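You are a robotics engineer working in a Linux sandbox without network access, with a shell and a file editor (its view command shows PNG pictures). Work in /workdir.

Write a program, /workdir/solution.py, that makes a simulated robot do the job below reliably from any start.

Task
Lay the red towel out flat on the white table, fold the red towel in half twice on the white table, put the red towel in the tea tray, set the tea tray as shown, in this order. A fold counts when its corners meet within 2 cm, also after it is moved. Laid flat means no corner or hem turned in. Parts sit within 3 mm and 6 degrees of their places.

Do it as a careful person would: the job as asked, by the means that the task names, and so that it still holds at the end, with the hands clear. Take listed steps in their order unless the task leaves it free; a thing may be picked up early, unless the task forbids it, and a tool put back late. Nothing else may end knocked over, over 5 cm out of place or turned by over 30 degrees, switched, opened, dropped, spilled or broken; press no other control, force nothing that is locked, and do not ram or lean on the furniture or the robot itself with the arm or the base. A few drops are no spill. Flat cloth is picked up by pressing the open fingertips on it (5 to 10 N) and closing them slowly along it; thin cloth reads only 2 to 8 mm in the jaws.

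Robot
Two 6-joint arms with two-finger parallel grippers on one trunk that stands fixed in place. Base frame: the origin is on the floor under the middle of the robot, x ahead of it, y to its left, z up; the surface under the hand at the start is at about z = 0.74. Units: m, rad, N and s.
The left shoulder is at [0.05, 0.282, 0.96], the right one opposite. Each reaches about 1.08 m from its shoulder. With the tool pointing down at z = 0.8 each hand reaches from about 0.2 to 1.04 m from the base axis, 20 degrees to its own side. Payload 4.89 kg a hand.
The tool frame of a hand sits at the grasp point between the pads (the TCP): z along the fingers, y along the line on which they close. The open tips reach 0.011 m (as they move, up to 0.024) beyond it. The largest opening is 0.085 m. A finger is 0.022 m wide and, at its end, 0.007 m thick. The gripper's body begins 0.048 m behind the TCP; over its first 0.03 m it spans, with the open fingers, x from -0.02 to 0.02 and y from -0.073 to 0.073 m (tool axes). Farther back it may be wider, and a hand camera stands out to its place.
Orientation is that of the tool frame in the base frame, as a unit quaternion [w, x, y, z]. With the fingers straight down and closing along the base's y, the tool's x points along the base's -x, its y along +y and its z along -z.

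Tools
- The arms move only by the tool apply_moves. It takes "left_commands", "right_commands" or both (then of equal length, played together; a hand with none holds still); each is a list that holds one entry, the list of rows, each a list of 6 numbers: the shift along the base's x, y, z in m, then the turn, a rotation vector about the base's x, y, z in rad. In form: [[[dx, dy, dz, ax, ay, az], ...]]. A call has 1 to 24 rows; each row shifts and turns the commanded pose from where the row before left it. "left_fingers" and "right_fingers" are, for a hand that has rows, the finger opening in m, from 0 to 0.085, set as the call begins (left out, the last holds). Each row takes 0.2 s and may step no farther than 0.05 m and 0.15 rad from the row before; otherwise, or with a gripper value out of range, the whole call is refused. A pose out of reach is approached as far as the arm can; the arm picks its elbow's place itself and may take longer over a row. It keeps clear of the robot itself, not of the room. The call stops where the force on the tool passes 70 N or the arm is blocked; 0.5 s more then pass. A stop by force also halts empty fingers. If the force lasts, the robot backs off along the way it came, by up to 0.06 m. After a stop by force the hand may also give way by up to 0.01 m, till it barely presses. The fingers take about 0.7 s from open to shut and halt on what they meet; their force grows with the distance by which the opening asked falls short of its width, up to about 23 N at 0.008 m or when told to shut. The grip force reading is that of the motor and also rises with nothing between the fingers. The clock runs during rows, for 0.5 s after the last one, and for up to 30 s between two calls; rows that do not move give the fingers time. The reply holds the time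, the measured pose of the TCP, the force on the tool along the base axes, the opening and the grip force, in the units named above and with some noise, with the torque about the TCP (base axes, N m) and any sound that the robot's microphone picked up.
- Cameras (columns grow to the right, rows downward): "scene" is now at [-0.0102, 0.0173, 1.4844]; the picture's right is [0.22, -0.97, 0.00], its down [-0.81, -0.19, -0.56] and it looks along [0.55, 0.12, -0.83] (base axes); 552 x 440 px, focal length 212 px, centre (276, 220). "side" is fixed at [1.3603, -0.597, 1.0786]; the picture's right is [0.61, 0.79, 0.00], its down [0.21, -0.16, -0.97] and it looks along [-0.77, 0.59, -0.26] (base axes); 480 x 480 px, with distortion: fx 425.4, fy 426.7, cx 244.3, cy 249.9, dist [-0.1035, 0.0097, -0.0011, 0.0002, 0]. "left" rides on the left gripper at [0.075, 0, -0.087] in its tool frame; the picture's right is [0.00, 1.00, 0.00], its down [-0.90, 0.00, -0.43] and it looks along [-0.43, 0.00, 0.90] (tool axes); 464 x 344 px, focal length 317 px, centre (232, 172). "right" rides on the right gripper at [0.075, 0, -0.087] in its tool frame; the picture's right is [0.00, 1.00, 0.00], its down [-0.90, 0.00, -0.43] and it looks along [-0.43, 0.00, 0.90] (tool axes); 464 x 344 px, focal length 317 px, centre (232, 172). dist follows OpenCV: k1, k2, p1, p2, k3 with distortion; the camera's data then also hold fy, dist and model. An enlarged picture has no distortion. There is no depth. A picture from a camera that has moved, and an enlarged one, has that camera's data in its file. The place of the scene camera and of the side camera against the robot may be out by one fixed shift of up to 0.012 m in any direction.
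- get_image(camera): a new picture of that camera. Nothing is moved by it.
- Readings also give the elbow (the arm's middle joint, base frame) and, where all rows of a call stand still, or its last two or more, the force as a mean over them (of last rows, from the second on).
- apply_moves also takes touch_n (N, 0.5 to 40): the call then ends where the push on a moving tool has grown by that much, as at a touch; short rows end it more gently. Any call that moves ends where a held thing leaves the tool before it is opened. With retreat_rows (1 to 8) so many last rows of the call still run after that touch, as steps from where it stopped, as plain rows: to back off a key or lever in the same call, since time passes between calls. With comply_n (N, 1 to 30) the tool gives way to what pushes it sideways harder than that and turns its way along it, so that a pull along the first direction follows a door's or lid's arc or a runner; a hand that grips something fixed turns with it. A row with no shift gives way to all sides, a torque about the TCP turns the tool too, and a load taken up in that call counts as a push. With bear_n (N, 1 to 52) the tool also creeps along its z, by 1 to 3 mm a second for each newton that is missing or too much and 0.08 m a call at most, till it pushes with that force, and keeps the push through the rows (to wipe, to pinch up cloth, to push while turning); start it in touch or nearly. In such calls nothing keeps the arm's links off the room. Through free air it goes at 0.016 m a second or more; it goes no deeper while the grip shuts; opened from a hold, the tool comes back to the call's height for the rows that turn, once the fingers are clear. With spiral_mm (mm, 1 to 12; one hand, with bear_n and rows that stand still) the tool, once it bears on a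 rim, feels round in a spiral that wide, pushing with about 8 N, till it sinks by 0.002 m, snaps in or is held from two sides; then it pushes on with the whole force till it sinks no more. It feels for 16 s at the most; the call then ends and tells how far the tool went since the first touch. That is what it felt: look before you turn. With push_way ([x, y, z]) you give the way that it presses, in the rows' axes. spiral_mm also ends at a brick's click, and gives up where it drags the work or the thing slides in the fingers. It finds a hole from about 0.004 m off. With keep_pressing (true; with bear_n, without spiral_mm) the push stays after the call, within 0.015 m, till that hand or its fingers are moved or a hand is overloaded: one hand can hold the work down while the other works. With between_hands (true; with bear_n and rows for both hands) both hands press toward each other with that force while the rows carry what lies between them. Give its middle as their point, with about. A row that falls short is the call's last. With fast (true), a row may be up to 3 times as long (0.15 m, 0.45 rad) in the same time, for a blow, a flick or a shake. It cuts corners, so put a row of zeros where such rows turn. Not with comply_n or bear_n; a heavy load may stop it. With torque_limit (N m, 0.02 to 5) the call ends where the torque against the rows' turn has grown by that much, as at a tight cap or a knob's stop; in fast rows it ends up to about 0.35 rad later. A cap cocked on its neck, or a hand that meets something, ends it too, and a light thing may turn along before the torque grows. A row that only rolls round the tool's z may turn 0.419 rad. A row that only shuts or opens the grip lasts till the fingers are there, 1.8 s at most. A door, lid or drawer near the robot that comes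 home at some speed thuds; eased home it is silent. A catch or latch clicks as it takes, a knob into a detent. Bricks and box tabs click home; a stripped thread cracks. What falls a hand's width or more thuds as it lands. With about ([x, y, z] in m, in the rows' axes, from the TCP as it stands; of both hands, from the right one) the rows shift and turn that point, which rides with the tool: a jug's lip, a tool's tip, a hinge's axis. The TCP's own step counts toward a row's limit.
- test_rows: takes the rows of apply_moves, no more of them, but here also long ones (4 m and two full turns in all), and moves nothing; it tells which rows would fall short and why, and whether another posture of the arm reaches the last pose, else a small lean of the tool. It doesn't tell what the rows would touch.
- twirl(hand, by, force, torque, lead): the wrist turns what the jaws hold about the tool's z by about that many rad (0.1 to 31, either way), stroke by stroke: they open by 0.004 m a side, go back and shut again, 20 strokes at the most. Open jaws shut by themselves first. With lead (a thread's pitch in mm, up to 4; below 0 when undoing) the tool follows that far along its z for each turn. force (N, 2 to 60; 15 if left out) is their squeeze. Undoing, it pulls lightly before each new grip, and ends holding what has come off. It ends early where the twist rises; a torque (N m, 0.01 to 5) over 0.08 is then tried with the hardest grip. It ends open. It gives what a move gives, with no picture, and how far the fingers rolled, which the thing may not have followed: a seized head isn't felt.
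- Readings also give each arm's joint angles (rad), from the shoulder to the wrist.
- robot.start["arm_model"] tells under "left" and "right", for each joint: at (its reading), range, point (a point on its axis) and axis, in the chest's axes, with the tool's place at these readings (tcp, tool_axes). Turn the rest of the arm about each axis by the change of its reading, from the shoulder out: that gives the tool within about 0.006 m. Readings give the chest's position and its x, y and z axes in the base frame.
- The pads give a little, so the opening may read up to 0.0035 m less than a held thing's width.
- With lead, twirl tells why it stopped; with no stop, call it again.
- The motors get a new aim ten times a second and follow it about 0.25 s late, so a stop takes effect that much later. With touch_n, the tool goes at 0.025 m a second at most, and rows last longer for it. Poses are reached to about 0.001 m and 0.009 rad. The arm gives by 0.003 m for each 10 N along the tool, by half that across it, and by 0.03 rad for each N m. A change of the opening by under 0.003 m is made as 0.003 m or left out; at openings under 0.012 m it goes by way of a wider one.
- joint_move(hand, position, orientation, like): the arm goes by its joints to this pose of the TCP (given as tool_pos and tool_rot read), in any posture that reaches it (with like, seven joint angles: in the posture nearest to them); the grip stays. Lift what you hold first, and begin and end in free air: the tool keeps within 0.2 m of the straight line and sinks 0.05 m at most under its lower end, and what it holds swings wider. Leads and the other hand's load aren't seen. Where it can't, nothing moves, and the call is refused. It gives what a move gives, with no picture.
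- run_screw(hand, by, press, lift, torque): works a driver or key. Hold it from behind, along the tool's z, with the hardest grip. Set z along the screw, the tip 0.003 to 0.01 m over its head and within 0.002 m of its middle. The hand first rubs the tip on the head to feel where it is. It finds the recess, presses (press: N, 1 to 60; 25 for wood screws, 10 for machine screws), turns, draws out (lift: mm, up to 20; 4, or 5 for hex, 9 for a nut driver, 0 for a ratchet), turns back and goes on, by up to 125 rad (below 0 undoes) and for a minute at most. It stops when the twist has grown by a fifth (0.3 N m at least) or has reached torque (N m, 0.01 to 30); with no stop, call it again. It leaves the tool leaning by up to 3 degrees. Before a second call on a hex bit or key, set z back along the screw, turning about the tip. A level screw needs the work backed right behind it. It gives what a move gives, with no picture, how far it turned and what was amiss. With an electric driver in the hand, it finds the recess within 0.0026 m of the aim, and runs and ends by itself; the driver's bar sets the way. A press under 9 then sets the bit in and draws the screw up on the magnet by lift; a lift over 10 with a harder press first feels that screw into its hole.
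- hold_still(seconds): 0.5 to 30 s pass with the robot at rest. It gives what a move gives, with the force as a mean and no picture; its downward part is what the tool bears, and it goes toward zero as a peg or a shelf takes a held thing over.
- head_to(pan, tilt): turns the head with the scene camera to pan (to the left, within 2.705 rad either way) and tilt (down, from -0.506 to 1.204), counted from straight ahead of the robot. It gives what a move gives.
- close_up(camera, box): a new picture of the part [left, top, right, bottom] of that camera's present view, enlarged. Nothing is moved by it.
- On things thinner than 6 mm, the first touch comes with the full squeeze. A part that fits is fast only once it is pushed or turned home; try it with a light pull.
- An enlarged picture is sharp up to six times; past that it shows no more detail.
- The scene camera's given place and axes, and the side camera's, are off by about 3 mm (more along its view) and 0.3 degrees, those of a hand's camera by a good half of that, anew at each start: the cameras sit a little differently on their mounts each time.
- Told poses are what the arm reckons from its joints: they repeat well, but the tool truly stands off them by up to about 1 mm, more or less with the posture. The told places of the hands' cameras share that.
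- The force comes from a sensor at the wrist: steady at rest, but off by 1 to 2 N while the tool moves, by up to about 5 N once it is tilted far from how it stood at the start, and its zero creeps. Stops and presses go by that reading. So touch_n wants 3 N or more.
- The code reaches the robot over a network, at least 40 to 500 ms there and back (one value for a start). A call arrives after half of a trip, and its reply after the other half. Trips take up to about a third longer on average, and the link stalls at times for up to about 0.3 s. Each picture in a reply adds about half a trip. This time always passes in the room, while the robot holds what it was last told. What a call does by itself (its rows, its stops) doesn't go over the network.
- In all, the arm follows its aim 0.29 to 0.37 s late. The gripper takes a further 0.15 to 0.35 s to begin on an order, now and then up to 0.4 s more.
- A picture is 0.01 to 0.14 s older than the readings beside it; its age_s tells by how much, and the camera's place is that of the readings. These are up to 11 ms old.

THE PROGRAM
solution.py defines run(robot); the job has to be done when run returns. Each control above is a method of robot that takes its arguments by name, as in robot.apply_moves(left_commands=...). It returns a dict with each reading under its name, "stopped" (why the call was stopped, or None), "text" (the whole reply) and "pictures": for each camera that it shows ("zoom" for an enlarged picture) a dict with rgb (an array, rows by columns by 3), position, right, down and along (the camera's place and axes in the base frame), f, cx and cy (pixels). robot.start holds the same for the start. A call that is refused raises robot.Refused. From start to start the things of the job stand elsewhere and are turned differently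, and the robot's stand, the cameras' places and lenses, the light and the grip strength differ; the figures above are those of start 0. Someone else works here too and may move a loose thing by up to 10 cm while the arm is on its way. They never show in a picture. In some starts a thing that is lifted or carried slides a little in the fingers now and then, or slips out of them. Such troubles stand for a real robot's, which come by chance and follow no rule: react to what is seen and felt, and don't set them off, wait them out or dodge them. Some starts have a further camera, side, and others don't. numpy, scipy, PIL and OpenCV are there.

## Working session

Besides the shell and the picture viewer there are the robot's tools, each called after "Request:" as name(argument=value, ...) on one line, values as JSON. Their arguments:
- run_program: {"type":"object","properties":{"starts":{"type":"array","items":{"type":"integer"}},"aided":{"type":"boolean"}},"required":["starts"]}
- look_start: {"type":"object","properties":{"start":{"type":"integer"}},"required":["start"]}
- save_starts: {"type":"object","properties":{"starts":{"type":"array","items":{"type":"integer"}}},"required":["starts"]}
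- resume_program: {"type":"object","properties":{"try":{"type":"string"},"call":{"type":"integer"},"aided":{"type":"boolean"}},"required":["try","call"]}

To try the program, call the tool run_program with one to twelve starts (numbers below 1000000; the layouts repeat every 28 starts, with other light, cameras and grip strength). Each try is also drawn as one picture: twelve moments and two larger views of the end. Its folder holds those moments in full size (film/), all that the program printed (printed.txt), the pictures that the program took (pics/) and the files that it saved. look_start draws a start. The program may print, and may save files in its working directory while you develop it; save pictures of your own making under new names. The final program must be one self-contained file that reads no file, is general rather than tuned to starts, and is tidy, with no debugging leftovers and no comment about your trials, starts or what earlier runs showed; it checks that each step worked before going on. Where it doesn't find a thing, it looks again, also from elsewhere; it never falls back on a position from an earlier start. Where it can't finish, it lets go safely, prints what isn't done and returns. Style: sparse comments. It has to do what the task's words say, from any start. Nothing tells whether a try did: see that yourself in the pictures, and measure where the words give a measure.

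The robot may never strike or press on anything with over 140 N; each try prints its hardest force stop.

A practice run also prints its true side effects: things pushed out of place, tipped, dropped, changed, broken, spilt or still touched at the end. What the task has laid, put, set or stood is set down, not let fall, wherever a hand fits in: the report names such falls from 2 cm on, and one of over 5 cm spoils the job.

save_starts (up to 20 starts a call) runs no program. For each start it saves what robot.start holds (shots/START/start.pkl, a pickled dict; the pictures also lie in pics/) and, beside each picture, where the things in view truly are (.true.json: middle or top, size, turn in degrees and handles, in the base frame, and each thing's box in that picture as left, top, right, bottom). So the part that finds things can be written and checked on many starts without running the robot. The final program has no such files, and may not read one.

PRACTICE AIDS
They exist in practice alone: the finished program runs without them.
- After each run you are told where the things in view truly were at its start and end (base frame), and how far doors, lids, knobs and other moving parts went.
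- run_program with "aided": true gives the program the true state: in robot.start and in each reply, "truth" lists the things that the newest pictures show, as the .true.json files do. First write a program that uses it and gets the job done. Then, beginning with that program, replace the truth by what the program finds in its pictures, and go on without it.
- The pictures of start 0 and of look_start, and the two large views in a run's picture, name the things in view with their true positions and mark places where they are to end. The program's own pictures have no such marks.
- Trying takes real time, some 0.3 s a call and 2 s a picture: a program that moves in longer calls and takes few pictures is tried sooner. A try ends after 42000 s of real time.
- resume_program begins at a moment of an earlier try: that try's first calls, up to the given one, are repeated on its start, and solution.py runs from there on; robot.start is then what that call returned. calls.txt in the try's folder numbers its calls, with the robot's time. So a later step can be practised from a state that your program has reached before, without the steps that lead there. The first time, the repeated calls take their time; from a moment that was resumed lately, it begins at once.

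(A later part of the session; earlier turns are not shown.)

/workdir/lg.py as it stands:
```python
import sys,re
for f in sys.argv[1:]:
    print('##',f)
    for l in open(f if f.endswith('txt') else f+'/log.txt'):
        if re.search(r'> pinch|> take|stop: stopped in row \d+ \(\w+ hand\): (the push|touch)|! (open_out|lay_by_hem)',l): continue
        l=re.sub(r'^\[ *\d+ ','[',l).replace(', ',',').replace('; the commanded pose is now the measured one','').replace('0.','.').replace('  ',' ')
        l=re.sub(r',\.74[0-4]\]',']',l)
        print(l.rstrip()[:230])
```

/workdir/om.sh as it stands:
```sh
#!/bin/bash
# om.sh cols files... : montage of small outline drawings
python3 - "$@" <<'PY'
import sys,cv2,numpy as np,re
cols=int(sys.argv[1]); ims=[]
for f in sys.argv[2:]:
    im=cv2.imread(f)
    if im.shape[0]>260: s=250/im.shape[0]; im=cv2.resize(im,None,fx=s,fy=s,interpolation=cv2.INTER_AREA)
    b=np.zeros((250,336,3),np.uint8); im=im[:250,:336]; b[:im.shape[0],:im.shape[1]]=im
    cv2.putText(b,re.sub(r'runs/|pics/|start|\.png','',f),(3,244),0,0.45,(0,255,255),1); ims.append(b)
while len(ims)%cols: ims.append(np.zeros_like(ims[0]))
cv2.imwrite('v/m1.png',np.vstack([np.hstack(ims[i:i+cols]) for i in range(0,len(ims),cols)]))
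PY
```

Request:
run_program(starts=[100,101,102,103,104,105,106,107,108,109], aided=true)

```text
start 100: the program ran to its end; ended at 617 s after 225 calls; force stops 0; side effects: none; picture: runs/046_start100/film.png
truly, at the start (base frame, m): red towel middle [0.93, -0.049, 0.768], its own corners [[0.955, -0.044, 0.741], [1.036, -0.049, 0.741], [0.87, -0.022, 0.755], [0.772, -0.105, 0.743]], 17% lying open; white table top [0.87, 0.085, 0.74], turned 0.0 degrees; tea tray top [0.395, -0.138, 0.744], turned 0.0 degrees; glass holder middle [0.347, 0.111, 0.755], turned -88.0 degrees; gold-rimmed tea glass middle [0.256, 0.119, 0.78], turned 77.0 degrees; glass holder middle [0.444, 0.107, 0.755], turned 107.0 degrees; gold-rimmed tea glass middle [0.365, 0.206, 0.78], turned -4.0 degrees; glass holder middle [0.552, 0.2, 0.755], turned 160.0 degrees; gold-rimmed tea glass middle [0.446, 0.199, 0.78], turned -6.0 degrees; sugar shaker middle [0.528, 0.112, 0.772], turned -17.0 degrees; tea tray leaflet middle [0.44, 0.344, 0.873], turned 0.0 degrees; tea tray middle [0.395, -0.095, 0.752], turned 0.0 degrees; upholstery button middle [0.52, 0.5, 0.806], turned 90.0 degrees; button press lever middle [0.375, 0.582, 1.125], turned to -0.0 degrees (shut 0.0, open 80.0); button press ram middle [0.36, 0.55, 0.896], slid to 0.0 (shut 0.0, open 0.042); upholstery button middle [0.52, 0.545, 0.806], turned 90.0 degrees
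truly, at the end (base frame, m): red towel middle [0.837, -0.035, 0.741], its own corners [[0.993, 0.196, 0.745], [0.693, 0.17, 0.741], [0.682, -0.266, 0.741], [0.996, -0.26, 0.743]], 100% lying open; white table top [0.87, 0.085, 0.74], turned 0.0 degrees; tea tray top [0.395, -0.138, 0.744], turned 0.0 degrees; glass holder middle [0.347, 0.111, 0.755], turned -88.0 degrees; gold-rimmed tea glass middle [0.256, 0.119, 0.78], turned 77.0 degrees; glass holder middle [0.444, 0.107, 0.755], turned 107.0 degrees; gold-rimmed tea glass middle [0.365, 0.206, 0.78], turned -4.0 degrees; glass holder middle [0.552, 0.2, 0.755], turned 160.0 degrees; gold-rimmed tea glass middle [0.446, 0.199, 0.78], turned -6.0 degrees; sugar shaker middle [0.528, 0.112, 0.772], turned -17.0 degrees; tea tray leaflet middle [0.44, 0.344, 0.873], turned 0.0 degrees; tea tray middle [0.395, -0.095, 0.752], turned 0.0 degrees; upholstery button middle [0.52, 0.5, 0.806], turned 90.0 degrees; fixings tray middle [0.66, 0.57, 0.82], turned 90.0 degrees; hex nut middle [0.641, 0.582, 0.809], turned 91.0 degrees; upholstery button middle [0.52, 0.545, 0.806], turned 90.0 degrees
truly, parts that move: button press lever turns from 0 (shut) to 80 (open) degrees: -0 at the start, -0 to -0 on the way, -0 at the end; button press ram slides from 0 (shut) to 42 (open) mm: 0 at the start, 0 to 0 on the way, 0 at the end

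start 101: the program ran to its end; ended at 203 s after 81 calls; force stops 1, the hardest at 92 N; side effects: tt towel is still touched; picture: runs/046_start101/film.png
truly, at the start (base frame, m): red towel middle [0.93, -0.099, 0.768], its own corners [[0.955, -0.094, 0.741], [1.036, -0.099, 0.741], [0.87, -0.072, 0.755], [0.772, -0.155, 0.743]], 17% lying open; white table top [0.87, 0.035, 0.74], turned 0.0 degrees; tea tray top [0.395, -0.188, 0.744], turned 0.0 degrees; glass holder middle [0.256, 0.053, 0.755], turned -4.0 degrees; gold-rimmed tea glass middle [0.28, 0.132, 0.78], turned -14.0 degrees; glass holder middle [0.343, 0.052, 0.755], turned -3.0 degrees; gold-rimmed tea glass middle [0.395, 0.134, 0.78], turned -36.0 degrees; glass holder middle [0.503, 0.129, 0.755], turned -72.0 degrees; gold-rimmed tea glass middle [0.591, 0.137, 0.78], turned 113.0 degrees; sugar shaker middle [0.468, 0.046, 0.772], turned -7.0 degrees; tea tray leaflet middle [0.436, 0.303, 0.873], turned -1.0 degrees; upholstery button middle [0.52, 0.45, 0.806], turned 90.0 degrees; button press ram middle [0.36, 0.5, 0.896], slid to 0.0 (shut 0.0, open 0.042); tea tray middle [0.395, -0.145, 0.752], turned 0.0 degrees; upholstery button middle [0.52, 0.495, 0.806], turned 90.0 degrees; button press lever middle [0.375, 0.532, 1.125], turned to -0.0 degrees (shut 0.0, open 80.0)
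truly, at the end (base frame, m): red towel middle [0.901, -0.156, 0.84], its own corners [[0.888, -0.264, 0.764], [0.916, -0.255, 0.775], [0.92, -0.245, 0.753], [0.894, -0.257, 0.766]], 7% lying open; white table top [0.87, 0.035, 0.74], turned 0.0 degrees; tea tray top [0.395, -0.188, 0.744], turned 0.0 degrees; glass holder middle [0.256, 0.053, 0.755], turned -4.0 degrees; gold-rimmed tea glass middle [0.28, 0.132, 0.78], turned -14.0 degrees; glass holder middle [0.343, 0.052, 0.755], turned -3.0 degrees; gold-rimmed tea glass middle [0.395, 0.134, 0.78], turned -36.0 degrees; glass holder middle [0.503, 0.129, 0.755], turned -72.0 degrees; gold-rimmed tea glass middle [0.591, 0.137, 0.78], turned 113.0 degrees; sugar shaker middle [0.468, 0.046, 0.772], turned -7.0 degrees
truly, parts that move: button press ram slides from 0 (shut) to 42 (open) mm: 0 at the start, 0 to 0 on the way, 0 at the end; button press lever turns from 0 (shut) to 80 (open) degrees: -0 at the start, -0 to -0 on the way, -0 at the end

start 102: the program ran to its end; ended at 585 s after 218 calls; force stops 0; side effects: none; picture: runs/046_start102/film.png
truly, at the start (base frame, m): red towel middle [0.93, -0.049, 0.768], its own corners [[0.955, -0.044, 0.741], [1.036, -0.049, 0.741], [0.87, -0.022, 0.755], [0.772, -0.105, 0.743]], 17% lying open; white table top [0.87, 0.085, 0.74], turned 0.0 degrees; tea tray top [0.395, -0.138, 0.744], turned 0.0 degrees; glass holder middle [0.252, 0.124, 0.755], turned 74.0 degrees; gold-rimmed tea glass middle [0.269, 0.2, 0.78], turned 6.0 degrees; glass holder middle [0.35, 0.123, 0.755], turned 100.0 degrees; gold-rimmed tea glass middle [0.444, 0.203, 0.78], turned -96.0 degrees; glass holder middle [0.429, 0.112, 0.755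], turned -79.0 degrees; gold-rimmed tea glass middle [0.518, 0.192, 0.78], turned 86.0 degrees; sugar shaker middle [0.518, 0.107, 0.772], turned 83.0 degrees; tea tray leaflet middle [0.44, 0.344, 0.873], turned 0.0 degrees; upholstery button middle [0.52, 0.5, 0.806], turned 90.0 degrees; upholstery button middle [0.52, 0.545, 0.806], turned 90.0 degrees; fixings tray middle [0.66, 0.57, 0.82], turned 90.0 degrees; hex nut middle [0.641, 0.582, 0.809], turned 91.0 degrees; button press ram middle [0.36, 0.55, 0.896], slid to 0.0 (shut 0.0, open 0.042)
truly, at the end (base frame, m): red towel middle [0.838, -0.049, 0.742], its own corners [[0.994, 0.176, 0.741], [0.68, 0.179, 0.741], [0.713, -0.261, 0.741], [0.972, -0.256, 0.741]], 95% lying open; white table top [0.87, 0.085, 0.74], turned 0.0 degrees; tea tray top [0.395, -0.138, 0.744], turned 0.0 degrees; glass holder middle [0.252, 0.124, 0.755], turned 74.0 degrees; gold-rimmed tea glass middle [0.269, 0.2, 0.78], turned 6.0 degrees; glass holder middle [0.35, 0.123, 0.755], turned 100.0 degrees; gold-rimmed tea glass middle [0.444, 0.203, 0.78], turned -96.0 degrees; glass holder middle [0.429, 0.112, 0.755], turned -79.0 degrees; gold-rimmed tea glass middle [0.518, 0.192, 0.78], turned 86.0 degrees; sugar shaker middle [0.518, 0.107, 0.772], turned 83.0 degrees; tea tray leaflet middle [0.44, 0.344, 0.873], turned 0.0 degrees; tea tray middle [0.395, -0.095, 0.752], turned 0.0 degrees; upholstery button middle [0.52, 0.5, 0.806], turned 90.0 degrees; fixings tray middle [0.66, 0.57, 0.82], turned 90.0 degrees; upholstery button middle [0.52, 0.545, 0.806], turned 90.0 degrees
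truly, parts that move: button press ram slides from 0 (shut) to 42 (open) mm: 0 at the start, 0 to 0 on the way, 0 at the end; button press lever turns from 0 (shut) to 80 (open) degrees: -0 at the start, -0 to -0 on the way, -0 at the end

start 103: the program ran to its end; ended at 479 s after 204 calls; force stops 0; side effects: none; picture: runs/046_start103/film.png
truly, at the start (base frame, m): red towel middle [0.93, -0.049, 0.768], its own corners [[0.955, -0.044, 0.741], [1.036, -0.049, 0.741], [0.87, -0.022, 0.755], [0.772, -0.105, 0.743]], 17% lying open; white table top [0.87, 0.085, 0.74], turned 0.0 degrees; tea tray top [0.395, -0.138, 0.744], turned 0.0 degrees; glass holder middle [0.247, 0.101, 0.755], turned 1.0 degrees; gold-rimmed tea glass middle [0.284, 0.184, 0.78], turned -70.0 degrees; glass holder middle [0.314, 0.096, 0.755], turned -7.0 degrees; gold-rimmed tea glass middle [0.433, 0.187, 0.78], turned -9.0 degrees; glass holder middle [0.462, 0.103, 0.755], turned -99.0 degrees; gold-rimmed tea glass middle [0.53, 0.188, 0.78], turned -102.0 degrees; sugar shaker middle [0.55, 0.113, 0.772], turned -7.0 degrees; tea tray leaflet middle [0.445, 0.334, 0.873], turned 1.0 degrees; button press lever middle [0.375, 0.582, 1.125], turned to -0.0 degrees (shut 0.0, open 80.0); upholstery button middle [0.52, 0.5, 0.806], turned 90.0 degrees; button press ram middle [0.36, 0.55, 0.896], slid to 0.0 (shut 0.0, open 0.042); upholstery button middle [0.52, 0.545, 0.806], turned 90.0 degrees; hex nut middle [0.64, 0.544, 0.809], turned 90.0 degrees
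truly, at the end (base frame, m): red towel middle [0.836, -0.051, 0.741], its own corners [[0.992, 0.175, 0.748], [0.678, 0.176, 0.741], [0.681, -0.25, 0.741], [0.959, -0.234, 0.741]], 97% lying open; white table top [0.87, 0.085, 0.74], turned 0.0 degrees; tea tray top [0.395, -0.138, 0.744], turned 0.0 degrees; glass holder middle [0.247, 0.101, 0.755], turned 1.0 degrees; gold-rimmed tea glass middle [0.284, 0.184, 0.78], turned -70.0 degrees; glass holder middle [0.314, 0.096, 0.755], turned -7.0 degrees; gold-rimmed tea glass middle [0.433, 0.187, 0.78], turned -9.0 degrees; glass holder middle [0.462, 0.103, 0.755], turned -99.0 degrees; gold-rimmed tea glass middle [0.53, 0.188, 0.78], turned -102.0 degrees; sugar shaker middle [0.55, 0.113, 0.772], turned -7.0 degrees; tea tray leaflet middle [0.446, 0.336, 0.873], turned 1.0 degrees; tea tray middle [0.395, -0.095, 0.752], turned 0.0 degrees; upholstery button middle [0.52, 0.5, 0.806], turned 90.0 degrees; hex nut middle [0.64, 0.544, 0.809], turned 90.0 degrees; fixings tray middle [0.66, 0.57, 0.82], turned 90.0 degrees; hex nut middle [0.641, 0.582, 0.809], turned 92.0 degrees
truly, parts that move: button press lever turns from 0 (shut) to 80 (open) degrees: -0 at the start, -0 to -0 on the way, -0 at the end; button press ram slides from 0 (shut) to 42 (open) mm: 0 at the start, 0 to 0 on the way, 0 at the end

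start 104: the program ran to its end; ended at 193 s after 74 calls; force stops 0; side effects: none; picture: runs/046_start104/film.png
truly, at the start (base frame, m): red towel middle [0.93, -0.049, 0.768], its own corners [[0.955, -0.044, 0.741], [1.036, -0.049, 0.741], [0.87, -0.022, 0.755], [0.772, -0.105, 0.743]], 17% lying open; white table top [0.87, 0.085, 0.74], turned 0.0 degrees; tea tray top [0.395, -0.138, 0.744], turned 0.0 degrees; glass holder middle [0.277, 0.106, 0.755], turned 5.0 degrees; gold-rimmed tea glass middle [0.259, 0.198, 0.78], turned -126.0 degrees; glass holder middle [0.37, 0.105, 0.755], turned 93.0 degrees; gold-rimmed tea glass middle [0.344, 0.179, 0.78], turned -11.0 degrees; glass holder middle [0.437, 0.116, 0.755], turned -3.0 degrees; gold-rimmed tea glass middle [0.479, 0.203, 0.78], turned 4.0 degrees; sugar shaker middle [0.534, 0.133, 0.772], turned 1.0 degrees; hex nut middle [0.686, 0.508, 0.809], turned 93.0 degrees; hex nut middle [0.642, 0.51, 0.809], turned 89.0 degrees; hex nut middle [0.64, 0.543, 0.809], turned 90.0 degrees; hex nut middle [0.686, 0.545, 0.809], turned 92.0 degrees; fixings tray middle [0.66, 0.57, 0.82], turned 90.0 degrees; upholstery button middle [0.52, 0.5, 0.806], turned 90.0 degrees
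truly, at the end (base frame, m): red towel middle [0.799, -0.101, 0.743], its own corners [[0.912, -0.259, 0.763], [0.911, 0.056, 0.741], [0.9, 0.063, 0.741], [0.899, -0.251, 0.753]], 51% lying open; white table top [0.87, 0.085, 0.74], turned 0.0 degrees; tea tray top [0.395, -0.138, 0.744], turned 0.0 degrees; glass holder middle [0.277, 0.106, 0.755], turned 5.0 degrees; gold-rimmed tea glass middle [0.259, 0.198, 0.78], turned -126.0 degrees; glass holder middle [0.37, 0.105, 0.755], turned 93.0 degrees; gold-rimmed tea glass middle [0.344, 0.179, 0.78], turned -11.0 degrees; glass holder middle [0.437, 0.116, 0.755], turned -3.0 degrees; gold-rimmed tea glass middle [0.479, 0.203, 0.78], turned 4.0 degrees; sugar shaker middle [0.534, 0.133, 0.772], turned 1.0 degrees; tea tray middle [0.395, -0.095, 0.752], turned 0.0 degrees

start 105: the program ran to its end; ended at 199 s after 74 calls; force stops 0; side effects: none; picture: runs/046_start105/film.png
truly, at the start (base frame, m): red towel middle [0.93, -0.049, 0.768], its own corners [[0.955, -0.044, 0.741], [1.036, -0.049, 0.741], [0.87, -0.022, 0.755], [0.772, -0.105, 0.743]], 17% lying open; white table top [0.87, 0.085, 0.74], turned 0.0 degrees; tea tray top [0.395, -0.138, 0.744], turned 0.0 degrees; glass holder middle [0.256, 0.102, 0.755], turned 150.0 degrees; gold-rimmed tea glass middle [0.294, 0.191, 0.78], turned -2.0 degrees; glass holder middle [0.354, 0.097, 0.755], turned -174.0 degrees; gold-rimmed tea glass middle [0.366, 0.175, 0.78], turned 15.0 degrees; glass holder middle [0.433, 0.098, 0.755], turned 5.0 degrees; gold-rimmed tea glass middle [0.451, 0.185, 0.78], turned 31.0 degrees; sugar shaker middle [0.54, 0.175, 0.772], turned 125.0 degrees; tea tray leaflet middle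 [0.45, 0.332, 0.873], turned 0.0 degrees; tea tray middle [0.395, -0.095, 0.752], turned 0.0 degrees; upholstery button middle [0.52, 0.545, 0.806], turned 90.0 degrees; fixings tray middle [0.66, 0.57, 0.82], turned 90.0 degrees; hex nut middle [0.641, 0.582, 0.809], turned 91.0 degrees; upholstery button middle [0.52, 0.59, 0.806], turned 90.0 degrees
truly, at the end (base frame, m): red towel middle [0.8, -0.102, 0.742], its own corners [[0.911, -0.263, 0.743], [0.912, 0.054, 0.741], [0.906, 0.059, 0.741], [0.907, -0.257, 0.741]], 52% lying open; white table top [0.87, 0.085, 0.74], turned 0.0 degrees; tea tray top [0.395, -0.138, 0.744], turned 0.0 degrees; glass holder middle [0.256, 0.102, 0.755], turned 150.0 degrees; gold-rimmed tea glass middle [0.294, 0.191, 0.78], turned -2.0 degrees; glass holder middle [0.354, 0.097, 0.755], turned -174.0 degrees; gold-rimmed tea glass middle [0.366, 0.175, 0.78], turned 15.0 degrees; glass holder middle [0.433, 0.098, 0.755], turned 5.0 degrees; gold-rimmed tea glass middle [0.451, 0.185, 0.78], turned 31.0 degrees; sugar shaker middle [0.54, 0.175, 0.772], turned 125.0 degrees; tea tray middle [0.395, -0.095, 0.752], turned 0.0 degrees

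start 106: the program ran to its end; ended at 547 s after 218 calls; force stops 0; side effects: none; picture: runs/046_start106/film.png
truly, at the start (base frame, m): red towel middle [0.93, -0.049, 0.768], its own corners [[0.955, -0.044, 0.741], [1.036, -0.049, 0.741], [0.87, -0.022, 0.755], [0.772, -0.105, 0.743]], 17% lying open; white table top [0.87, 0.085, 0.74], turned 0.0 degrees; tea tray top [0.395, -0.138, 0.744], turned 0.0 degrees; glass holder middle [0.264, 0.103, 0.755], turned -176.0 degrees; gold-rimmed tea glass middle [0.271, 0.193, 0.78], turned 71.0 degrees; glass holder middle [0.343, 0.104, 0.755], turned -116.0 degrees; gold-rimmed tea glass middle [0.366, 0.184, 0.78], turned 11.0 degrees; glass holder middle [0.437, 0.134, 0.755], turned 6.0 degrees; gold-rimmed tea glass middle [0.51, 0.191, 0.78], turned -180.0 degrees; sugar shaker middle [0.537, 0.097, 0.772], turned 6.0 degrees; tea tray leaflet middle [0.44, 0.344, 0.873], turned 0.0 degrees; upholstery button middle [0.52, 0.5, 0.806], turned 90.0 degrees; fixings tray middle [0.66, 0.57, 0.82], turned 90.0 degrees; upholstery button middle [0.52, 0.545, 0.806], turned 90.0 degrees; tea tray middle [0.395, -0.095, 0.752], turned 0.0 degrees; upholstery button middle [0.52, 0.59, 0.806], turned 90.0 degrees
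truly, at the end (base frame, m): red towel middle [0.836, -0.041, 0.741], its own corners [[0.992, 0.188, 0.741], [0.679, 0.187, 0.741], [0.678, -0.269, 0.741], [0.977, -0.263, 0.741]], 100% lying open; white table top [0.87, 0.085, 0.74], turned 0.0 degrees; tea tray top [0.395, -0.138, 0.744], turned 0.0 degrees; glass holder middle [0.264, 0.103, 0.755], turned -176.0 degrees; gold-rimmed tea glass middle [0.271, 0.193, 0.78], turned 71.0 degrees; glass holder middle [0.343, 0.104, 0.755], turned -116.0 degrees; gold-rimmed tea glass middle [0.366, 0.184, 0.78], turned 11.0 degrees; glass holder middle [0.437, 0.134, 0.755], turned 6.0 degrees; gold-rimmed tea glass middle [0.51, 0.191, 0.78], turned -180.0 degrees; sugar shaker middle [0.537, 0.097, 0.772], turned 6.0 degrees; tea tray leaflet middle [0.44, 0.344, 0.873], turned 0.0 degrees; tea tray middle [0.395, -0.095, 0.752], turned 0.0 degrees; upholstery button middle [0.52, 0.5, 0.806], turned 90.0 degrees; fixings tray middle [0.66, 0.57, 0.82], turned 90.0 degrees; upholstery button middle [0.52, 0.545, 0.806], turned 90.0 degrees

start 107: the program ran to its end; ended at 586 s after 214 calls; force stops 0; side effects: none; picture: runs/046_start107/film.png
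truly, at the start (base frame, m): red towel middle [0.93, -0.049, 0.768], its own corners [[0.955, -0.044, 0.741], [1.036, -0.049, 0.741], [0.87, -0.022, 0.755], [0.772, -0.105, 0.743]], 17% lying open; white table top [0.87, 0.085, 0.74], turned 0.0 degrees; tea tray top [0.395, -0.138, 0.744], turned 0.0 degrees; glass holder middle [0.268, 0.097, 0.755], turned -76.0 degrees; gold-rimmed tea glass middle [0.28, 0.192, 0.78], turned 0.0 degrees; glass holder middle [0.353, 0.095, 0.755], turned 0.0 degrees; gold-rimmed tea glass middle [0.354, 0.183, 0.78], turned 2.0 degrees; glass holder middle [0.448, 0.11, 0.755], turned -128.0 degrees; gold-rimmed tea glass middle [0.452, 0.189, 0.78], turned -6.0 degrees; sugar shaker middle [0.533, 0.149, 0.772], turned 74.0 degrees; tea tray leaflet middle [0.448, 0.333, 0.873], turned 0.0 degrees; upholstery button middle [0.52, 0.5, 0.806], turned 90.0 degrees; button press lever middle [0.375, 0.582, 1.125], turned to -0.0 degrees (shut 0.0, open 80.0); button press ram middle [0.36, 0.55, 0.896], slid to 0.0 (shut 0.0, open 0.042); upholstery button middle [0.52, 0.545, 0.806], turned 90.0 degrees; tea tray middle [0.395, -0.095, 0.752], turned 0.0 degrees
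truly, at the end (base frame, m): red towel middle [0.923, -0.055, 0.743], its own corners [[1.074, 0.161, 0.752], [0.778, 0.153, 0.758], [0.791, -0.284, 0.741], [1.04, -0.243, 0.741]], 90% lying open; white table top [0.87, 0.085, 0.74], turned 0.0 degrees; tea tray top [0.395, -0.138, 0.744], turned 0.0 degrees; glass holder middle [0.268, 0.097, 0.755], turned -76.0 degrees; gold-rimmed tea glass middle [0.28, 0.192, 0.78], turned 0.0 degrees; glass holder middle [0.353, 0.095, 0.755], turned 0.0 degrees; gold-rimmed tea glass middle [0.354, 0.183, 0.78], turned 2.0 degrees; glass holder middle [0.448, 0.11, 0.755], turned -128.0 degrees; gold-rimmed tea glass middle [0.452, 0.189, 0.78], turned -6.0 degrees; sugar shaker middle [0.533, 0.149, 0.772], turned 74.0 degrees; purple t-shirt middle [1.346, -0.089, 0.79], its own corners (two of the hem, then the upper outer ends) [[1.304, 0.07, 0.788], [1.396, 0.068, 0.789], [1.447, -0.036, 0.789], [1.246, -0.031, 0.789]], the middle of its top edge [1.35, 0.094, 0.781], 29% lying open; folded purple t-shirt middle [1.341, -0.073, 0.769], turned 1.0 degrees; folded purple t-shirt middle [1.348, -0.055, 0.749], turned -1.0 degrees
truly, parts that move: button press lever turns from 0 (shut) to 80 (open) degrees: -0 at the start, -0 to -0 on the way, -0 at the end; button press ram slides from 0 (shut) to 42 (open) mm: 0 at the start, 0 to 0 on the way, 0 at the end

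start 108: the program ran to its end; ended at 303 s after 126 calls; force stops 0; side effects: tt towel is still touched; picture: runs/046_start108/film.png
truly, at the start (base frame, m): red towel middle [0.93, -0.099, 0.768], its own corners [[0.955, -0.094, 0.741], [1.036, -0.099, 0.741], [0.87, -0.072, 0.755], [0.772, -0.155, 0.743]], 17% lying open; white table top [0.87, 0.035, 0.74], turned 0.0 degrees; tea tray top [0.395, -0.188, 0.744], turned 0.0 degrees; glass holder middle [0.246, 0.048, 0.755], turned 168.0 degrees; gold-rimmed tea glass middle [0.258, 0.149, 0.78], turned -8.0 degrees; glass holder middle [0.326, 0.051, 0.755], turned -159.0 degrees; gold-rimmed tea glass middle [0.361, 0.149, 0.78], turned -14.0 degrees; glass holder middle [0.435, 0.058, 0.755], turned 34.0 degrees; gold-rimmed tea glass middle [0.445, 0.144, 0.78], turned -1.0 degrees; sugar shaker middle [0.528, 0.13, 0.772], turned 70.0 degrees; tea tray leaflet middle [0.44, 0.299, 0.873], turned -1.0 degrees; hex nut middle [0.64, 0.493, 0.809], turned 90.0 degrees; upholstery button middle [0.52, 0.45, 0.806], turned 90.0 degrees; fixings tray middle [0.66, 0.52, 0.82], turned 90.0 degrees; hex nut middle [0.641, 0.532, 0.809], turned 91.0 degrees; upholstery button middle [0.52, 0.495, 0.806], turned 90.0 degrees
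truly, at the end (base frame, m): red towel middle [0.914, -0.149, 0.839], its own corners [[0.903, -0.257, 0.757], [0.924, -0.223, 0.764], [0.928, -0.234, 0.743], [0.907, -0.24, 0.756]], 8% lying open; white table top [0.87, 0.035, 0.74], turned 0.0 degrees; tea tray top [0.395, -0.188, 0.744], turned 0.0 degrees; glass holder middle [0.246, 0.048, 0.755], turned 168.0 degrees; gold-rimmed tea glass middle [0.258, 0.149, 0.78], turned -8.0 degrees; glass holder middle [0.326, 0.051, 0.755], turned -159.0 degrees; gold-rimmed tea glass middle [0.361, 0.149, 0.78], turned -14.0 degrees; glass holder middle [0.435, 0.058, 0.755], turned 34.0 degrees; gold-rimmed tea glass middle [0.445, 0.144, 0.78], turned -1.0 degrees; sugar shaker middle [0.528, 0.13, 0.772], turned 70.0 degrees
truly, parts that move: button press lever turns from 0 (shut) to 80 (open) degrees: -0 at the start, -0 to -0 on the way, -0 at the end

start 109: the program ran to its end; ended at 457 s after 162 calls; force stops 0; side effects: none; picture: runs/046_start109/film.png
truly, at the start (base frame, m): red towel middle [0.93, -0.049, 0.768], its own corners [[0.955, -0.044, 0.741], [1.036, -0.049, 0.741], [0.87, -0.022, 0.755], [0.772, -0.105, 0.743]], 17% lying open; white table top [0.87, 0.085, 0.74], turned 0.0 degrees; tea tray top [0.395, -0.138, 0.744], turned 0.0 degrees; glass holder middle [0.276, 0.1, 0.755], turned -98.0 degrees; gold-rimmed tea glass middle [0.275, 0.182, 0.78], turned 151.0 degrees; glass holder middle [0.375, 0.094, 0.755], turned 5.0 degrees; gold-rimmed tea glass middle [0.369, 0.188, 0.78], turned -82.0 degrees; glass holder middle [0.492, 0.096, 0.755], turned -11.0 degrees; gold-rimmed tea glass middle [0.456, 0.189, 0.78], turned 13.0 degrees;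 sugar shaker middle [0.539, 0.18, 0.772], turned -68.0 degrees; tea tray middle [0.395, -0.095, 0.752], turned 0.0 degrees; tea tray leaflet middle [0.468, 0.341, 0.873], turned 0.0 degrees; fixings tray middle [0.66, 0.57, 0.82], turned 90.0 degrees; upholstery button middle [0.52, 0.545, 0.806], turned 90.0 degrees; hex nut middle [0.641, 0.582, 0.809], turned 91.0 degrees; button press lever middle [0.375, 0.582, 1.125], turned to -0.0 degrees (shut 0.0, open 80.0)
truly, at the end (base frame, m): red towel middle [0.797, -0.102, 0.743], its own corners [[0.91, -0.264, 0.747], [0.911, 0.052, 0.741], [0.902, 0.058, 0.741], [0.895, -0.258, 0.741]], 52% lying open; white table top [0.87, 0.085, 0.74], turned 0.0 degrees; tea tray top [0.395, -0.138, 0.744], turned 0.0 degrees; glass holder middle [0.276, 0.1, 0.755], turned -98.0 degrees; gold-rimmed tea glass middle [0.275, 0.182, 0.78], turned 151.0 degrees; glass holder middle [0.375, 0.094, 0.755], turned 5.0 degrees; gold-rimmed tea glass middle [0.369, 0.188, 0.78], turned -82.0 degrees; glass holder middle [0.492, 0.096, 0.755], turned -11.0 degrees; gold-rimmed tea glass middle [0.456, 0.189, 0.78], turned 13.0 degrees; sugar shaker middle [0.539, 0.18, 0.772], turned -68.0 degrees; tea tray middle [0.395, -0.095, 0.752], turned 0.0 degrees
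truly, parts that move: button press lever turns from 0 (shut) to 80 (open) degrees: -0 at the start, -0 to -0 on the way, -0 at the end; button press ram slides from 0 (shut) to 42 (open) mm: 0 at the start, 0 to 0 on the way, 0 at the end
```

```bash
cd /workdir; for s in 101 104 105 108 109; do echo "## $s"; grep -E "FLAT|FOLD|SLID|END|IN |stop:|< pinch" runs/046_start$s/log.txt | tail -8| cut -c1-220; done; for s in 100 102 103 106 107 109; do echo "## $s"; grep -E "flat|FLAT|> lay_by|> open|!" runs/046_start$s/log.txt | sed 's/^\[ *[0-9]* /[/; s/> lay_by_//' | cut -c1-110 | tr '\n' '|'; echo; done
```

```text
## 101
[ 384 c30 t70] < pinch [left] w 0.0024 0.0029 
[ 559 c45 t110] < pinch [left, right] w 0.0019 0.0024 
[ 701 c61 t143] FLAT sides [0.318, 0.451, 0.31, 0.456] dents [2.0, 1.0, 2.0, 2.0]
[ 766 c66 t159] < pinch [left, right] w 0.0029 0.0029 
[ 860 c73 t179] FOLD at [0.763, -0.308] sides [149.0, 317.0, 151.0, 316.0] dents [2.0, 1.0, 6.0, 2.0] top 0.755 D 5 8 314 317 321 310
[ 953 c78 t195] < pinch [left, right] w 0.0048 0.0040 
[1026 c80 t202]    stop: stopped in row 19 (left hand): the force on the tool passed its limit at 92 N (the readings are from after the
[1026 c80 t202] END stopped in row 19 (left hand): the force on the tool passed its limit at 92 N (the readings are from after the stop) (hand on the other arm); the commanded pose is now the measured one
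## 104
[  56 c8 t15] < pinch [right] w 0.0853 0.0032 
[ 209 c18 t41] < pinch [left] w 0.0105 0.0032 
[ 439 c30 t78] < pinch [left] w 0.0027 0.0032 
[ 633 c45 t120] < pinch [left, right] w 0.0023 0.0027 
[ 784 c60 t153] FLAT sides [0.316, 0.451, 0.318, 0.459] dents [1.0, 4.0, 1.0, 2.0]
[ 834 c65 t167] < pinch [left, right] w 0.0023 0.0021 
[ 945 c72 t188] FOLD at [0.765, -0.261] sides [147.0, 317.0, 143.0, 316.0] dents [1.0, 1.0, 2.0, 2.0] top 0.763 D 18 13 315 314 322 307
[ 948 c73 t192] END the left hand fell short
## 105
[  54 c8 t16] < pinch [right] w 0.0851 0.0037 
[ 193 c18 t42] < pinch [left] w 0.0103 0.0037 
[ 391 c30 t77] < pinch [left] w 0.0032 0.0032 
[ 570 c45 t120] < pinch [left, right] w 0.0023 0.0023 
[ 715 c60 t154] FLAT sides [0.319, 0.455, 0.319, 0.452] dents [2.0, 1.0, 3.0, 2.0]
[ 793 c65 t172] < pinch [left, right] w 0.0023 0.0023 
[ 898 c72 t193] FOLD at [0.767, -0.26] sides [144.0, 321.0, 146.0, 318.0] dents [1.0, 1.0, 2.0, 1.0] top 0.757 D 7 7 317 316 322 311
[ 901 c73 t198] END the left hand fell short
## 108
[ 719 c68 t156] < pinch [left] w 0.0083 0.0000 
[ 804 c75 t173] < pinch [right] w 0.0083 0.0026 
[ 963 c90 t213] < pinch [left, right] w 0.0026 0.0026 
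[1110 c105 t245] FLAT sides [0.312, 0.446, 0.313, 0.459] dents [2.0, 2.0, 5.0, 3.0]
[1155 c110 t258] < pinch [left, right] w 0.0026 0.0026 
[1273 c117 t278] FOLD at [0.76, -0.305] sides [146.0, 313.0, 150.0, 309.0] dents [2.0, 3.0, 3.0, 2.0] top 0.757 D 15 6 315 316 318 313
[1364 c122 t294] < pinch [left, right] w 0.0061 0.0048 
[1438 c125 t302] END the left hand fell short
## 109
[1264 c89 t254] < pinch [left, right] w 0.0023 0.0023 
[1513 c111 t312] < pinch [left] w 0.0027 0.0015 
[1626 c118 t331] < pinch [right] w 0.0027 0.0023 
[1783 c133 t373] < pinch [left, right] w 0.0023 0.0023 
[1935 c148 t409] FLAT sides [0.311, 0.447, 0.316, 0.457] dents [1.0, 1.0, 1.0, 2.0]
[2003 c153 t429] < pinch [left, right] w 0.0023 0.0019 
[2111 c160 t451] FOLD at [0.765, -0.26] sides [142.0, 314.0, 143.0, 312.0] dents [2.0, 1.0, 1.0, 2.0] top 0.758 D 17 10 316 316 322 310
[2115 c161 t456] END the left hand fell short
## 100
[c2 t2] > open_out O(0.198) None|[c30 t86] far_hem|[c45 t132] near_hem|[c60 t168] notflat sides [0.289, 0.431, 0.321, 0.438] dents [9.0, 14.0, 2.0, 7.0]|[c67 t189] far_hem|[c82 t235] near_hem|[c97 t270] notflat sides [0.31, 0.447, 0.314, 0.459] dents [3.0, 3.0, 3.0, 17.0]|[c104 t291] near_hem|[c119 t327] notflat sides [0.315, 0.454, 0.308, 0.456] dents [1.0, 3.0, 2.0, 10.0]|[c126 t349] far_hem|[c148 t412] near_hem|[c163 t448] notflat sides [0.31, 0.453, 0.312, 0.454] dents [2.0, 1.0, 6.0, 11.0]|[c170 t471] near_hem|[c185 t506] notflat sides [0.311, 0.455, 0.299, 0.458] dents [3.0, 1.0, 2.0, 9.0]|[c199 t545] far_hem|[c214 t590] near_hem|[c224 t616] END the towel does not lie flat|
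## 102
[c2 t2] > open_out O(0.198) None|[c30 t82] far_hem|[c45 t127] near_hem|[c60 t161] notflat sides [0.301, 0.421, 0.312, 0.419] dents [12.0, 15.0, 1.0, 2.0]|[c67 t181] far_hem|[c82 t228] near_hem|[c97 t262] notflat sides [0.306, 0.425, 0.312, 0.42] dents [3.0, 12.0, 2.0, 2.0]|[c111 t302] far_hem|[c126 t343] near_hem|[c141 t378] notflat sides [0.31, 0.454, 0.314, 0.448] dents [14.0, 17.0, 1.0, 2.0]|[c155 t416] far_hem|[c170 t459] near_hem|[c185 t493] notflat sides [0.316, 0.429, 0.315, 0.44] dents [2.0, 7.0, 2.0, 3.0]|[c192 t515] far_hem|[c207 t559] near_hem|[c217 t584] END the towel does not lie flat|
## 103
[c2 t2] > open_out O(0.194) None|[c30 t76] far_hem|[c45 t115] near_hem|[c60 t146] notflat sides [0.302, 0.43, 0.313, 0.437] dents [8.0, 16.0, 1.0, 4.0]|[c67 t163] far_hem|[c82 t201] near_hem|[c97 t231] notflat sides [0.296, 0.431, 0.323, 0.44] dents [9.0, 22.0, 2.0, 8.0]|[c104 t248] far_hem|[c119 t285] near_hem|[c134 t316] notflat sides [0.309, 0.428, 0.32, 0.441] dents [2.0, 19.0, 1.0, 4.0]|[c141 t334] far_hem|[c156 t369] near_hem|[c171 t399] notflat sides [0.309, 0.428, 0.319, 0.443] dents [2.0, 18.0, 1.0, 4.0]|[c178 t417] far_hem|[c193 t456] near_hem|[c203 t479] END the towel does not lie flat|
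## 106
[c2 t2] > open_out O(0.199) None|[c30 t80] far_hem|[c45 t122] near_hem|[c60 t154] notflat sides [0.308, 0.449, 0.284, 0.452] dents [23.0, 3.0, 3.0, 27.0]|[c74 t190] far_hem|[c89 t231] near_hem|[c104 t263] notflat sides [0.293, 0.448, 0.251, 0.454] dents [5.0, 2.0, 1.0, 5.0]|[c118 t298] far_hem|[c133 t339] near_hem|[c148 t371] notflat sides [0.318, 0.448, 0.292, 0.454] dents [7.0, 2.0, 4.0, 8.0]|[c155 t389] far_hem|[c170 t431] near_hem|[c185 t463] notflat sides [0.317, 0.444, 0.304, 0.456] dents [4.0, 16.0, 4.0, 1.0]|[c192 t483] far_hem|[c207 t523] near_hem|[c217 t547] END the towel does not lie flat|
## 107
[c2 t2] > open_out O(0.202) None|[c30 t88] far_hem|[c45 t132] near_hem|[c60 t167] notflat sides [0.315, 0.452, 0.315, 0.453] dents [1.0, 2.0, 4.0, 15.0]|[c67 t188] near_hem|[c82 t223] notflat sides [0.314, 0.453, 0.261, 0.454] dents [7.0, 17.0, 2.0, 7.0]|[c96 t262] far_hem|[c111 t308] near_hem|[c126 t343] notflat sides [0.313, 0.449, 0.315, 0.459] dents [2.0, 15.0, 1.0, 16.0]|[c133 t364] far_hem|[c148 t409] near_hem|[c163 t444] notflat sides [0.315, 0.451, 0.309, 0.457] dents [2.0, 17.0, 4.0, 12.0]|[c170 t466] far_hem|[c185 t511] near_hem|[c200 t546] notflat sides [0.261, 0.451, 0.305, 0.448] dents [5.0, 18.0, 3.0, 10.0]|[c207 t567] far_hem|[c213 t585] END the towel does not lie flat|
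## 109
[c2 t2] > open_out O(0.197) None|[c30 t89] far_hem|[c45 t136] near_hem|[c60 t172] notflat sides [0.309, 0.442, 0.316, 0.457] dents [3.0, 15.0, 2.0, 3.0]|[c74 t213] far_hem|[c89 t254] near_hem|[c104 t290] notflat sides [0.309, 0.447, 0.316, 0.458] dents [2.0, 14.0, 2.0, 2.0]|[c118 t331] far_hem|[c133 t373] near_hem|[c148 t409] FLAT sides [0.311, 0.447, 0.316, 0.457] dents [1.0, 1.0, 1.0, 2.0]|
```

```bash
cd /workdir && ./om.sh 4 $(ls runs/046_start100/o_*_3.png | head -3) $(ls runs/046_start102/o_*_3.png | head -3) $(ls runs/046_start103/o_*_3.png | head -2) $(ls runs/046_start106/o_*_3.png | head -3) $(ls runs/046_start107/o_*_3.png | head -3) $(ls runs/046_start109/o_*_3.png | head -2); diff <(sed -n '/^class Towel/,/^# ===/p' runs/035_start8/solution.py) <(sed -n '/^class Towel/,/^# ---.*folding/p' solution.py) | head -70
```

```text
3a4
>         self.edge = None  # y of the table's right edge
17c18,19
<             self.mid = table_edge(view) + LONG / 2 + 0.015
---
>             self.edge = table_edge(view)
>             self.mid = self.edge + LONG / 2 + 0.015
121,123c123,125
<         arms, opening = self.arms, NEAR_HEM.opening
<         pull = opening / 2 + 0.015
<         self.trail({hand: pose((self.near + 0.03 + pull - BACK, 0), CLOTH_Z + 0.012, -SIDE[hand] * np.pi / 2,
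---
>         arms, opening = self.arms, SQUARE.opening
>         pull, back = opening / 2 + 0.015, 0.016
>         self.trail({hand: pose((self.near + 0.03 + pull - back, 0), CLOTH_Z + 0.017, -SIDE[hand] * np.pi / 2,
125c127
<         arms.shift(HANDS, BACK * X, -0.009, speed=0.05)
---
>         arms.shift(HANDS, back * X, -0.014, speed=0.05)
133c135
<             self.take(corners, shape, FAR_HEM)
---
>             self.take(corners, shape, DIAGONAL)
136c138
<             self.take(corners, shape, NEAR_HEM)
---
>             self.take(corners, shape, SQUARE)
145c147
<     def best_hem(self, shape, corners):
---
>     def best_hem(self, shape, corners, least=0.45):
151c153
<                 if not 0.36 < length < LONG + 0.03 or way[1] < 0.5 or max(left.at[0], right.at[0]) > 1.1:
---
>                 if not 0.34 < length < LONG + 0.03 or way[1] < 0.5 or max(left.at[0], right.at[0]) > 1.1:
160c162
<                     if score > 0.45 and rank > best_score:
---
>                     if score > least and rank > best_score:
170c172
<                                 - (hint is not None and dist(c.at, hint) < 0.06))}, shape, ROUGH)
---
>                                 - (hint is not None and dist(c.at, hint) < 0.06))}, shape, DIAGONAL)
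181c183
<                                    - 0.1 * (tried is not None and dist(c.at, tried) < 0.08))}, shape, ROUGH)
---
>                                    - 0.1 * (tried is not None and dist(c.at, tried) < 0.08))}, shape, DIAGONAL)
192c194
<                                         if dist(c.at, in_hand.at) > 0.12] + [in_hand])
---
>                                         if dist(c.at, in_hand.at) > 0.12] + [in_hand], 0.2)
202,203c204,205
<     def flat_frame(self, shape):
<         """The corners of the towel, if it lies flat."""
---
>     def flaws(self, shape):
>         """For each corner of the spread towel, whether it or a hem beside it is turned in."""
205,207c207,208
<         sides = np.linalg.norm(frame - np.roll(frame, -1, 0), axis=1)
<         full = sides[0::2].min() > SHORT - 0.012 and sides[1::2].min() > LONG - 0.015
<         return frame if full and shape.dents(frame).max() < 0.008 else None
---
>         full = sides(frame)[0::2].min() > SHORT - 0.012 and sides(frame)[1::2].min() > LONG - 0.015
>         return (shape.dents(frame) > 0.008) | (not full)
228c229
<         hint = None
---
>         hint, again = None, False
234,236c235,239
<                     frame = self.flat_frame(shape)
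```

View /workdir/v/m1.png

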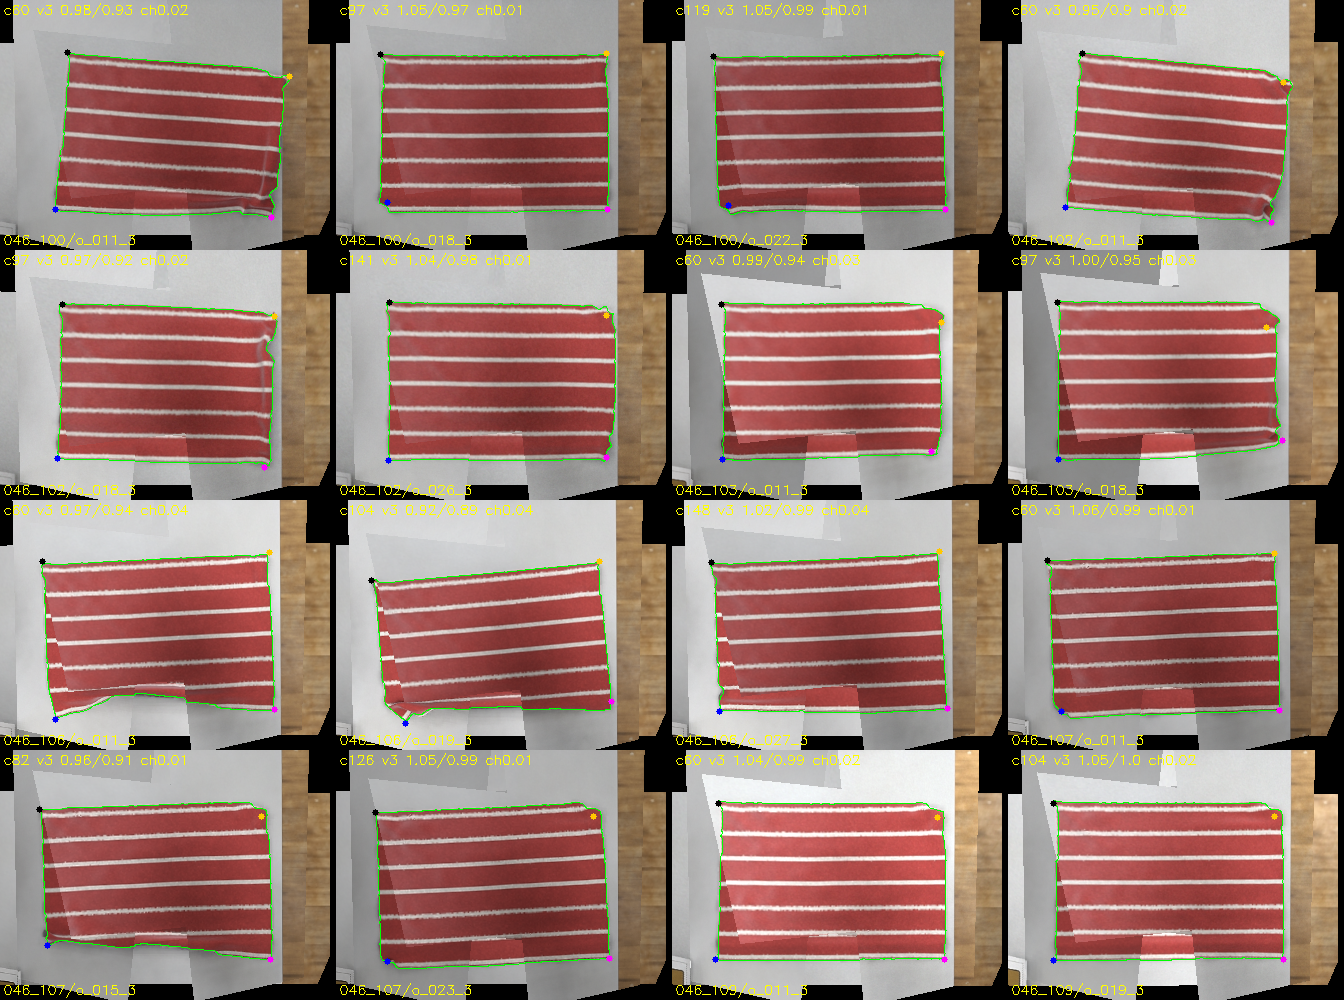

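```bash
cd /workdir && ls runs/046_start109/pics | tr '\n' ' '; python3 lg.py runs/046_start109 | sed -n '8,42p' | cut -c1-200
```

```text
000_left.json 000_left.png 000_right.json 000_right.png 000_scene.json 000_scene.png 000_side.json 000_side.png 002_right.json 002_right.png 005_right.json 005_right.png 017_left.json 017_left.png 019_left.json 019_left.png 035_left.json 035_left.png 038_left.json 038_left.png 056_right.json 056_right.png 058_left.json 058_left.png 060_right.json 060_right.png 081_right.json 081_right.png 083_left.json 083_left.png 084_right.json 084_right.png 087_left.json 087_left.png 088_right.json 088_right.png 096_right.json 096_right.png 111_right.json 111_right.png 114_left.json 114_left.png 115_right.json 115_right.png 133_right.json 133_right.png 136_left.json 136_left.png 137_right.json 137_right.png 139_left.json 139_left.png 140_right.json 140_right.png 148_right.json 148_right.png 162_right.json 162_right.png 164_left.json 164_left.png 165_right.json 165_right.png 183_right.json 183_right.png 186_left.json 186_left.png 187_right.json 187_right.png 200_right.json 200_right.png 203_right.json 203_right.png [c24 t70] < left_view O(.537) TRUE [[.933,.006],[.677,.168],[.891,-.202],[.731,-.333,.77]] sides [302,427,208,395] top .786 open .52
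[c24 t70] < best_hem [{l:C(.932,.005 in-2.96 a91),r:C(.730,-.336 in1.57 a0)},1]
[c30 t89] < pinch [left] w .0027 .0030
[c30 t89] > lay_by_far_hem
[c32 t97] < stretch .3716 w .0027 .0030 TRUE [[.765,.181,1.082],[.711,.174,.809],[.719,-.269,.842],[.755,-.237,1.07]] sides [278,444,233,418] top 1.087 open .16
[c38 t115] < survey O(.947) TRUE [[1.067,.169,.761],[.768,.171],[.783,-.285],[1.034,-.262]] sides [299,456,252,432] top .77 open .89
[c38 t115] < best_hem [{l:C(.769,.165 in-.87 a102),r:C(.781,-.283 in.95 a97)},-1]
[c45 t136] < pinch [left,right] w .0023 .0023
[c45 t136] > lay_by_near_hem
[c47 t142] < stretch .4156 w .0023 .0023 TRUE [[.912,.168,.793],[.875,.177,1.044],[.876,-.282,1.048],[.867,-.274,.797]] sides [253,459,251,444] top 1.079 open .07
[c57 t167] < survey O(1.040) TRUE [[.993,.186,.748],[.679,.191],[.68,-.266],[.964,-.252]] sides [314,457,284,439] top .753 open .99
[c60 t172] < inspect O(1.045) TRUE [[.993,.186,.748],[.679,.191],[.68,-.266],[.964,-.252]] sides [314,457,284,439] top .753 open .99
[c60 t172] notflat sides [.309,.442,.316,.457] dents [3.0,15.0,2.0,3.0]
[c60 t172] < best_hem [{l:C(.997,.187 in-2.24 a68),r:C(.976,-.263 in2.21 a113)},1]
[c67 t194] < pinch [left] w .0023 .0011
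[c74 t213] < pinch [right] w .0023 .0023
[c74 t213] > lay_by_far_hem
[c76 t219] < stretch .3756 w .0023 .0023 TRUE [[.77,.178,1.075],[.69,.177,.815],[.736,-.253,.813],[.749,-.254,1.041]] sides [272,432,228,433] top 1.084 open .14
[c82 t237] < survey O(.934) TRUE [[1.067,.169,.761],[.768,.16],[.797,-.297],[1.043,-.252]] sides [299,457,250,422] top .761 open .89
[c82 t237] < best_hem [{l:C(.768,.155 in-.80 a100),r:C(.795,-.295 in.88 a104)},-1]
[c89 t254] < pinch [left,right] w .0023 .0023
[c89 t254] > lay_by_near_hem
[c91 t260] < stretch .4145 w .0023 .0023 TRUE [[.906,.172,.793],[.875,.177,1.043],[.876,-.283,1.048],[.861,-.272,.809]] sides [251,460,239,446] top 1.079 open .07
[c101 t285] < survey O(1.050) TRUE [[.993,.188,.747],[.678,.187],[.68,-.271],[.967,-.254]] sides [315,458,287,442] top .752 open 1.0
[c104 t290] < inspect O(1.051) TRUE [[.993,.188,.747],[.678,.187],[.68,-.271],[.967,-.254]] sides [315,458,287,442] top .752 open 1.0
[c104 t290] notflat sides [.309,.447,.316,.458] dents [2.0,14.0,2.0,2.0]
[c104 t290] < best_hem [{l:C(.997,.188 in-2.23 a67),r:C(.976,-.267 in2.21 a119)},1]
[c111 t312] < pinch [left] w .0027 .0015
[c118 t331] < pinch [right] w .0027 .0023
[c118 t331] > lay_by_far_hem
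[c120 t338] < stretch .3718 w .0027 .0023 TRUE [[.769,.178,1.077],[.714,.18,.808],[.76,-.237,.812],[.754,-.256,1.065]] sides [274,419,253,434] top 1.083 open .14
[c126 t355] < survey O(.959) TRUE [[1.07,.167,.76],[.767,.158],[.798,-.299,.739],[1.062,-.26]] sides [303,458,266,427] top .766 open .91
[c126 t355] < best_hem [{l:C(.766,.152 in-.75 a101),r:C(.796,-.296 in.88 a104)},-1]
[c133 t373] < pinch [left,right] w .0023 .0023
[c133 t373] > lay_by_near_hem
```

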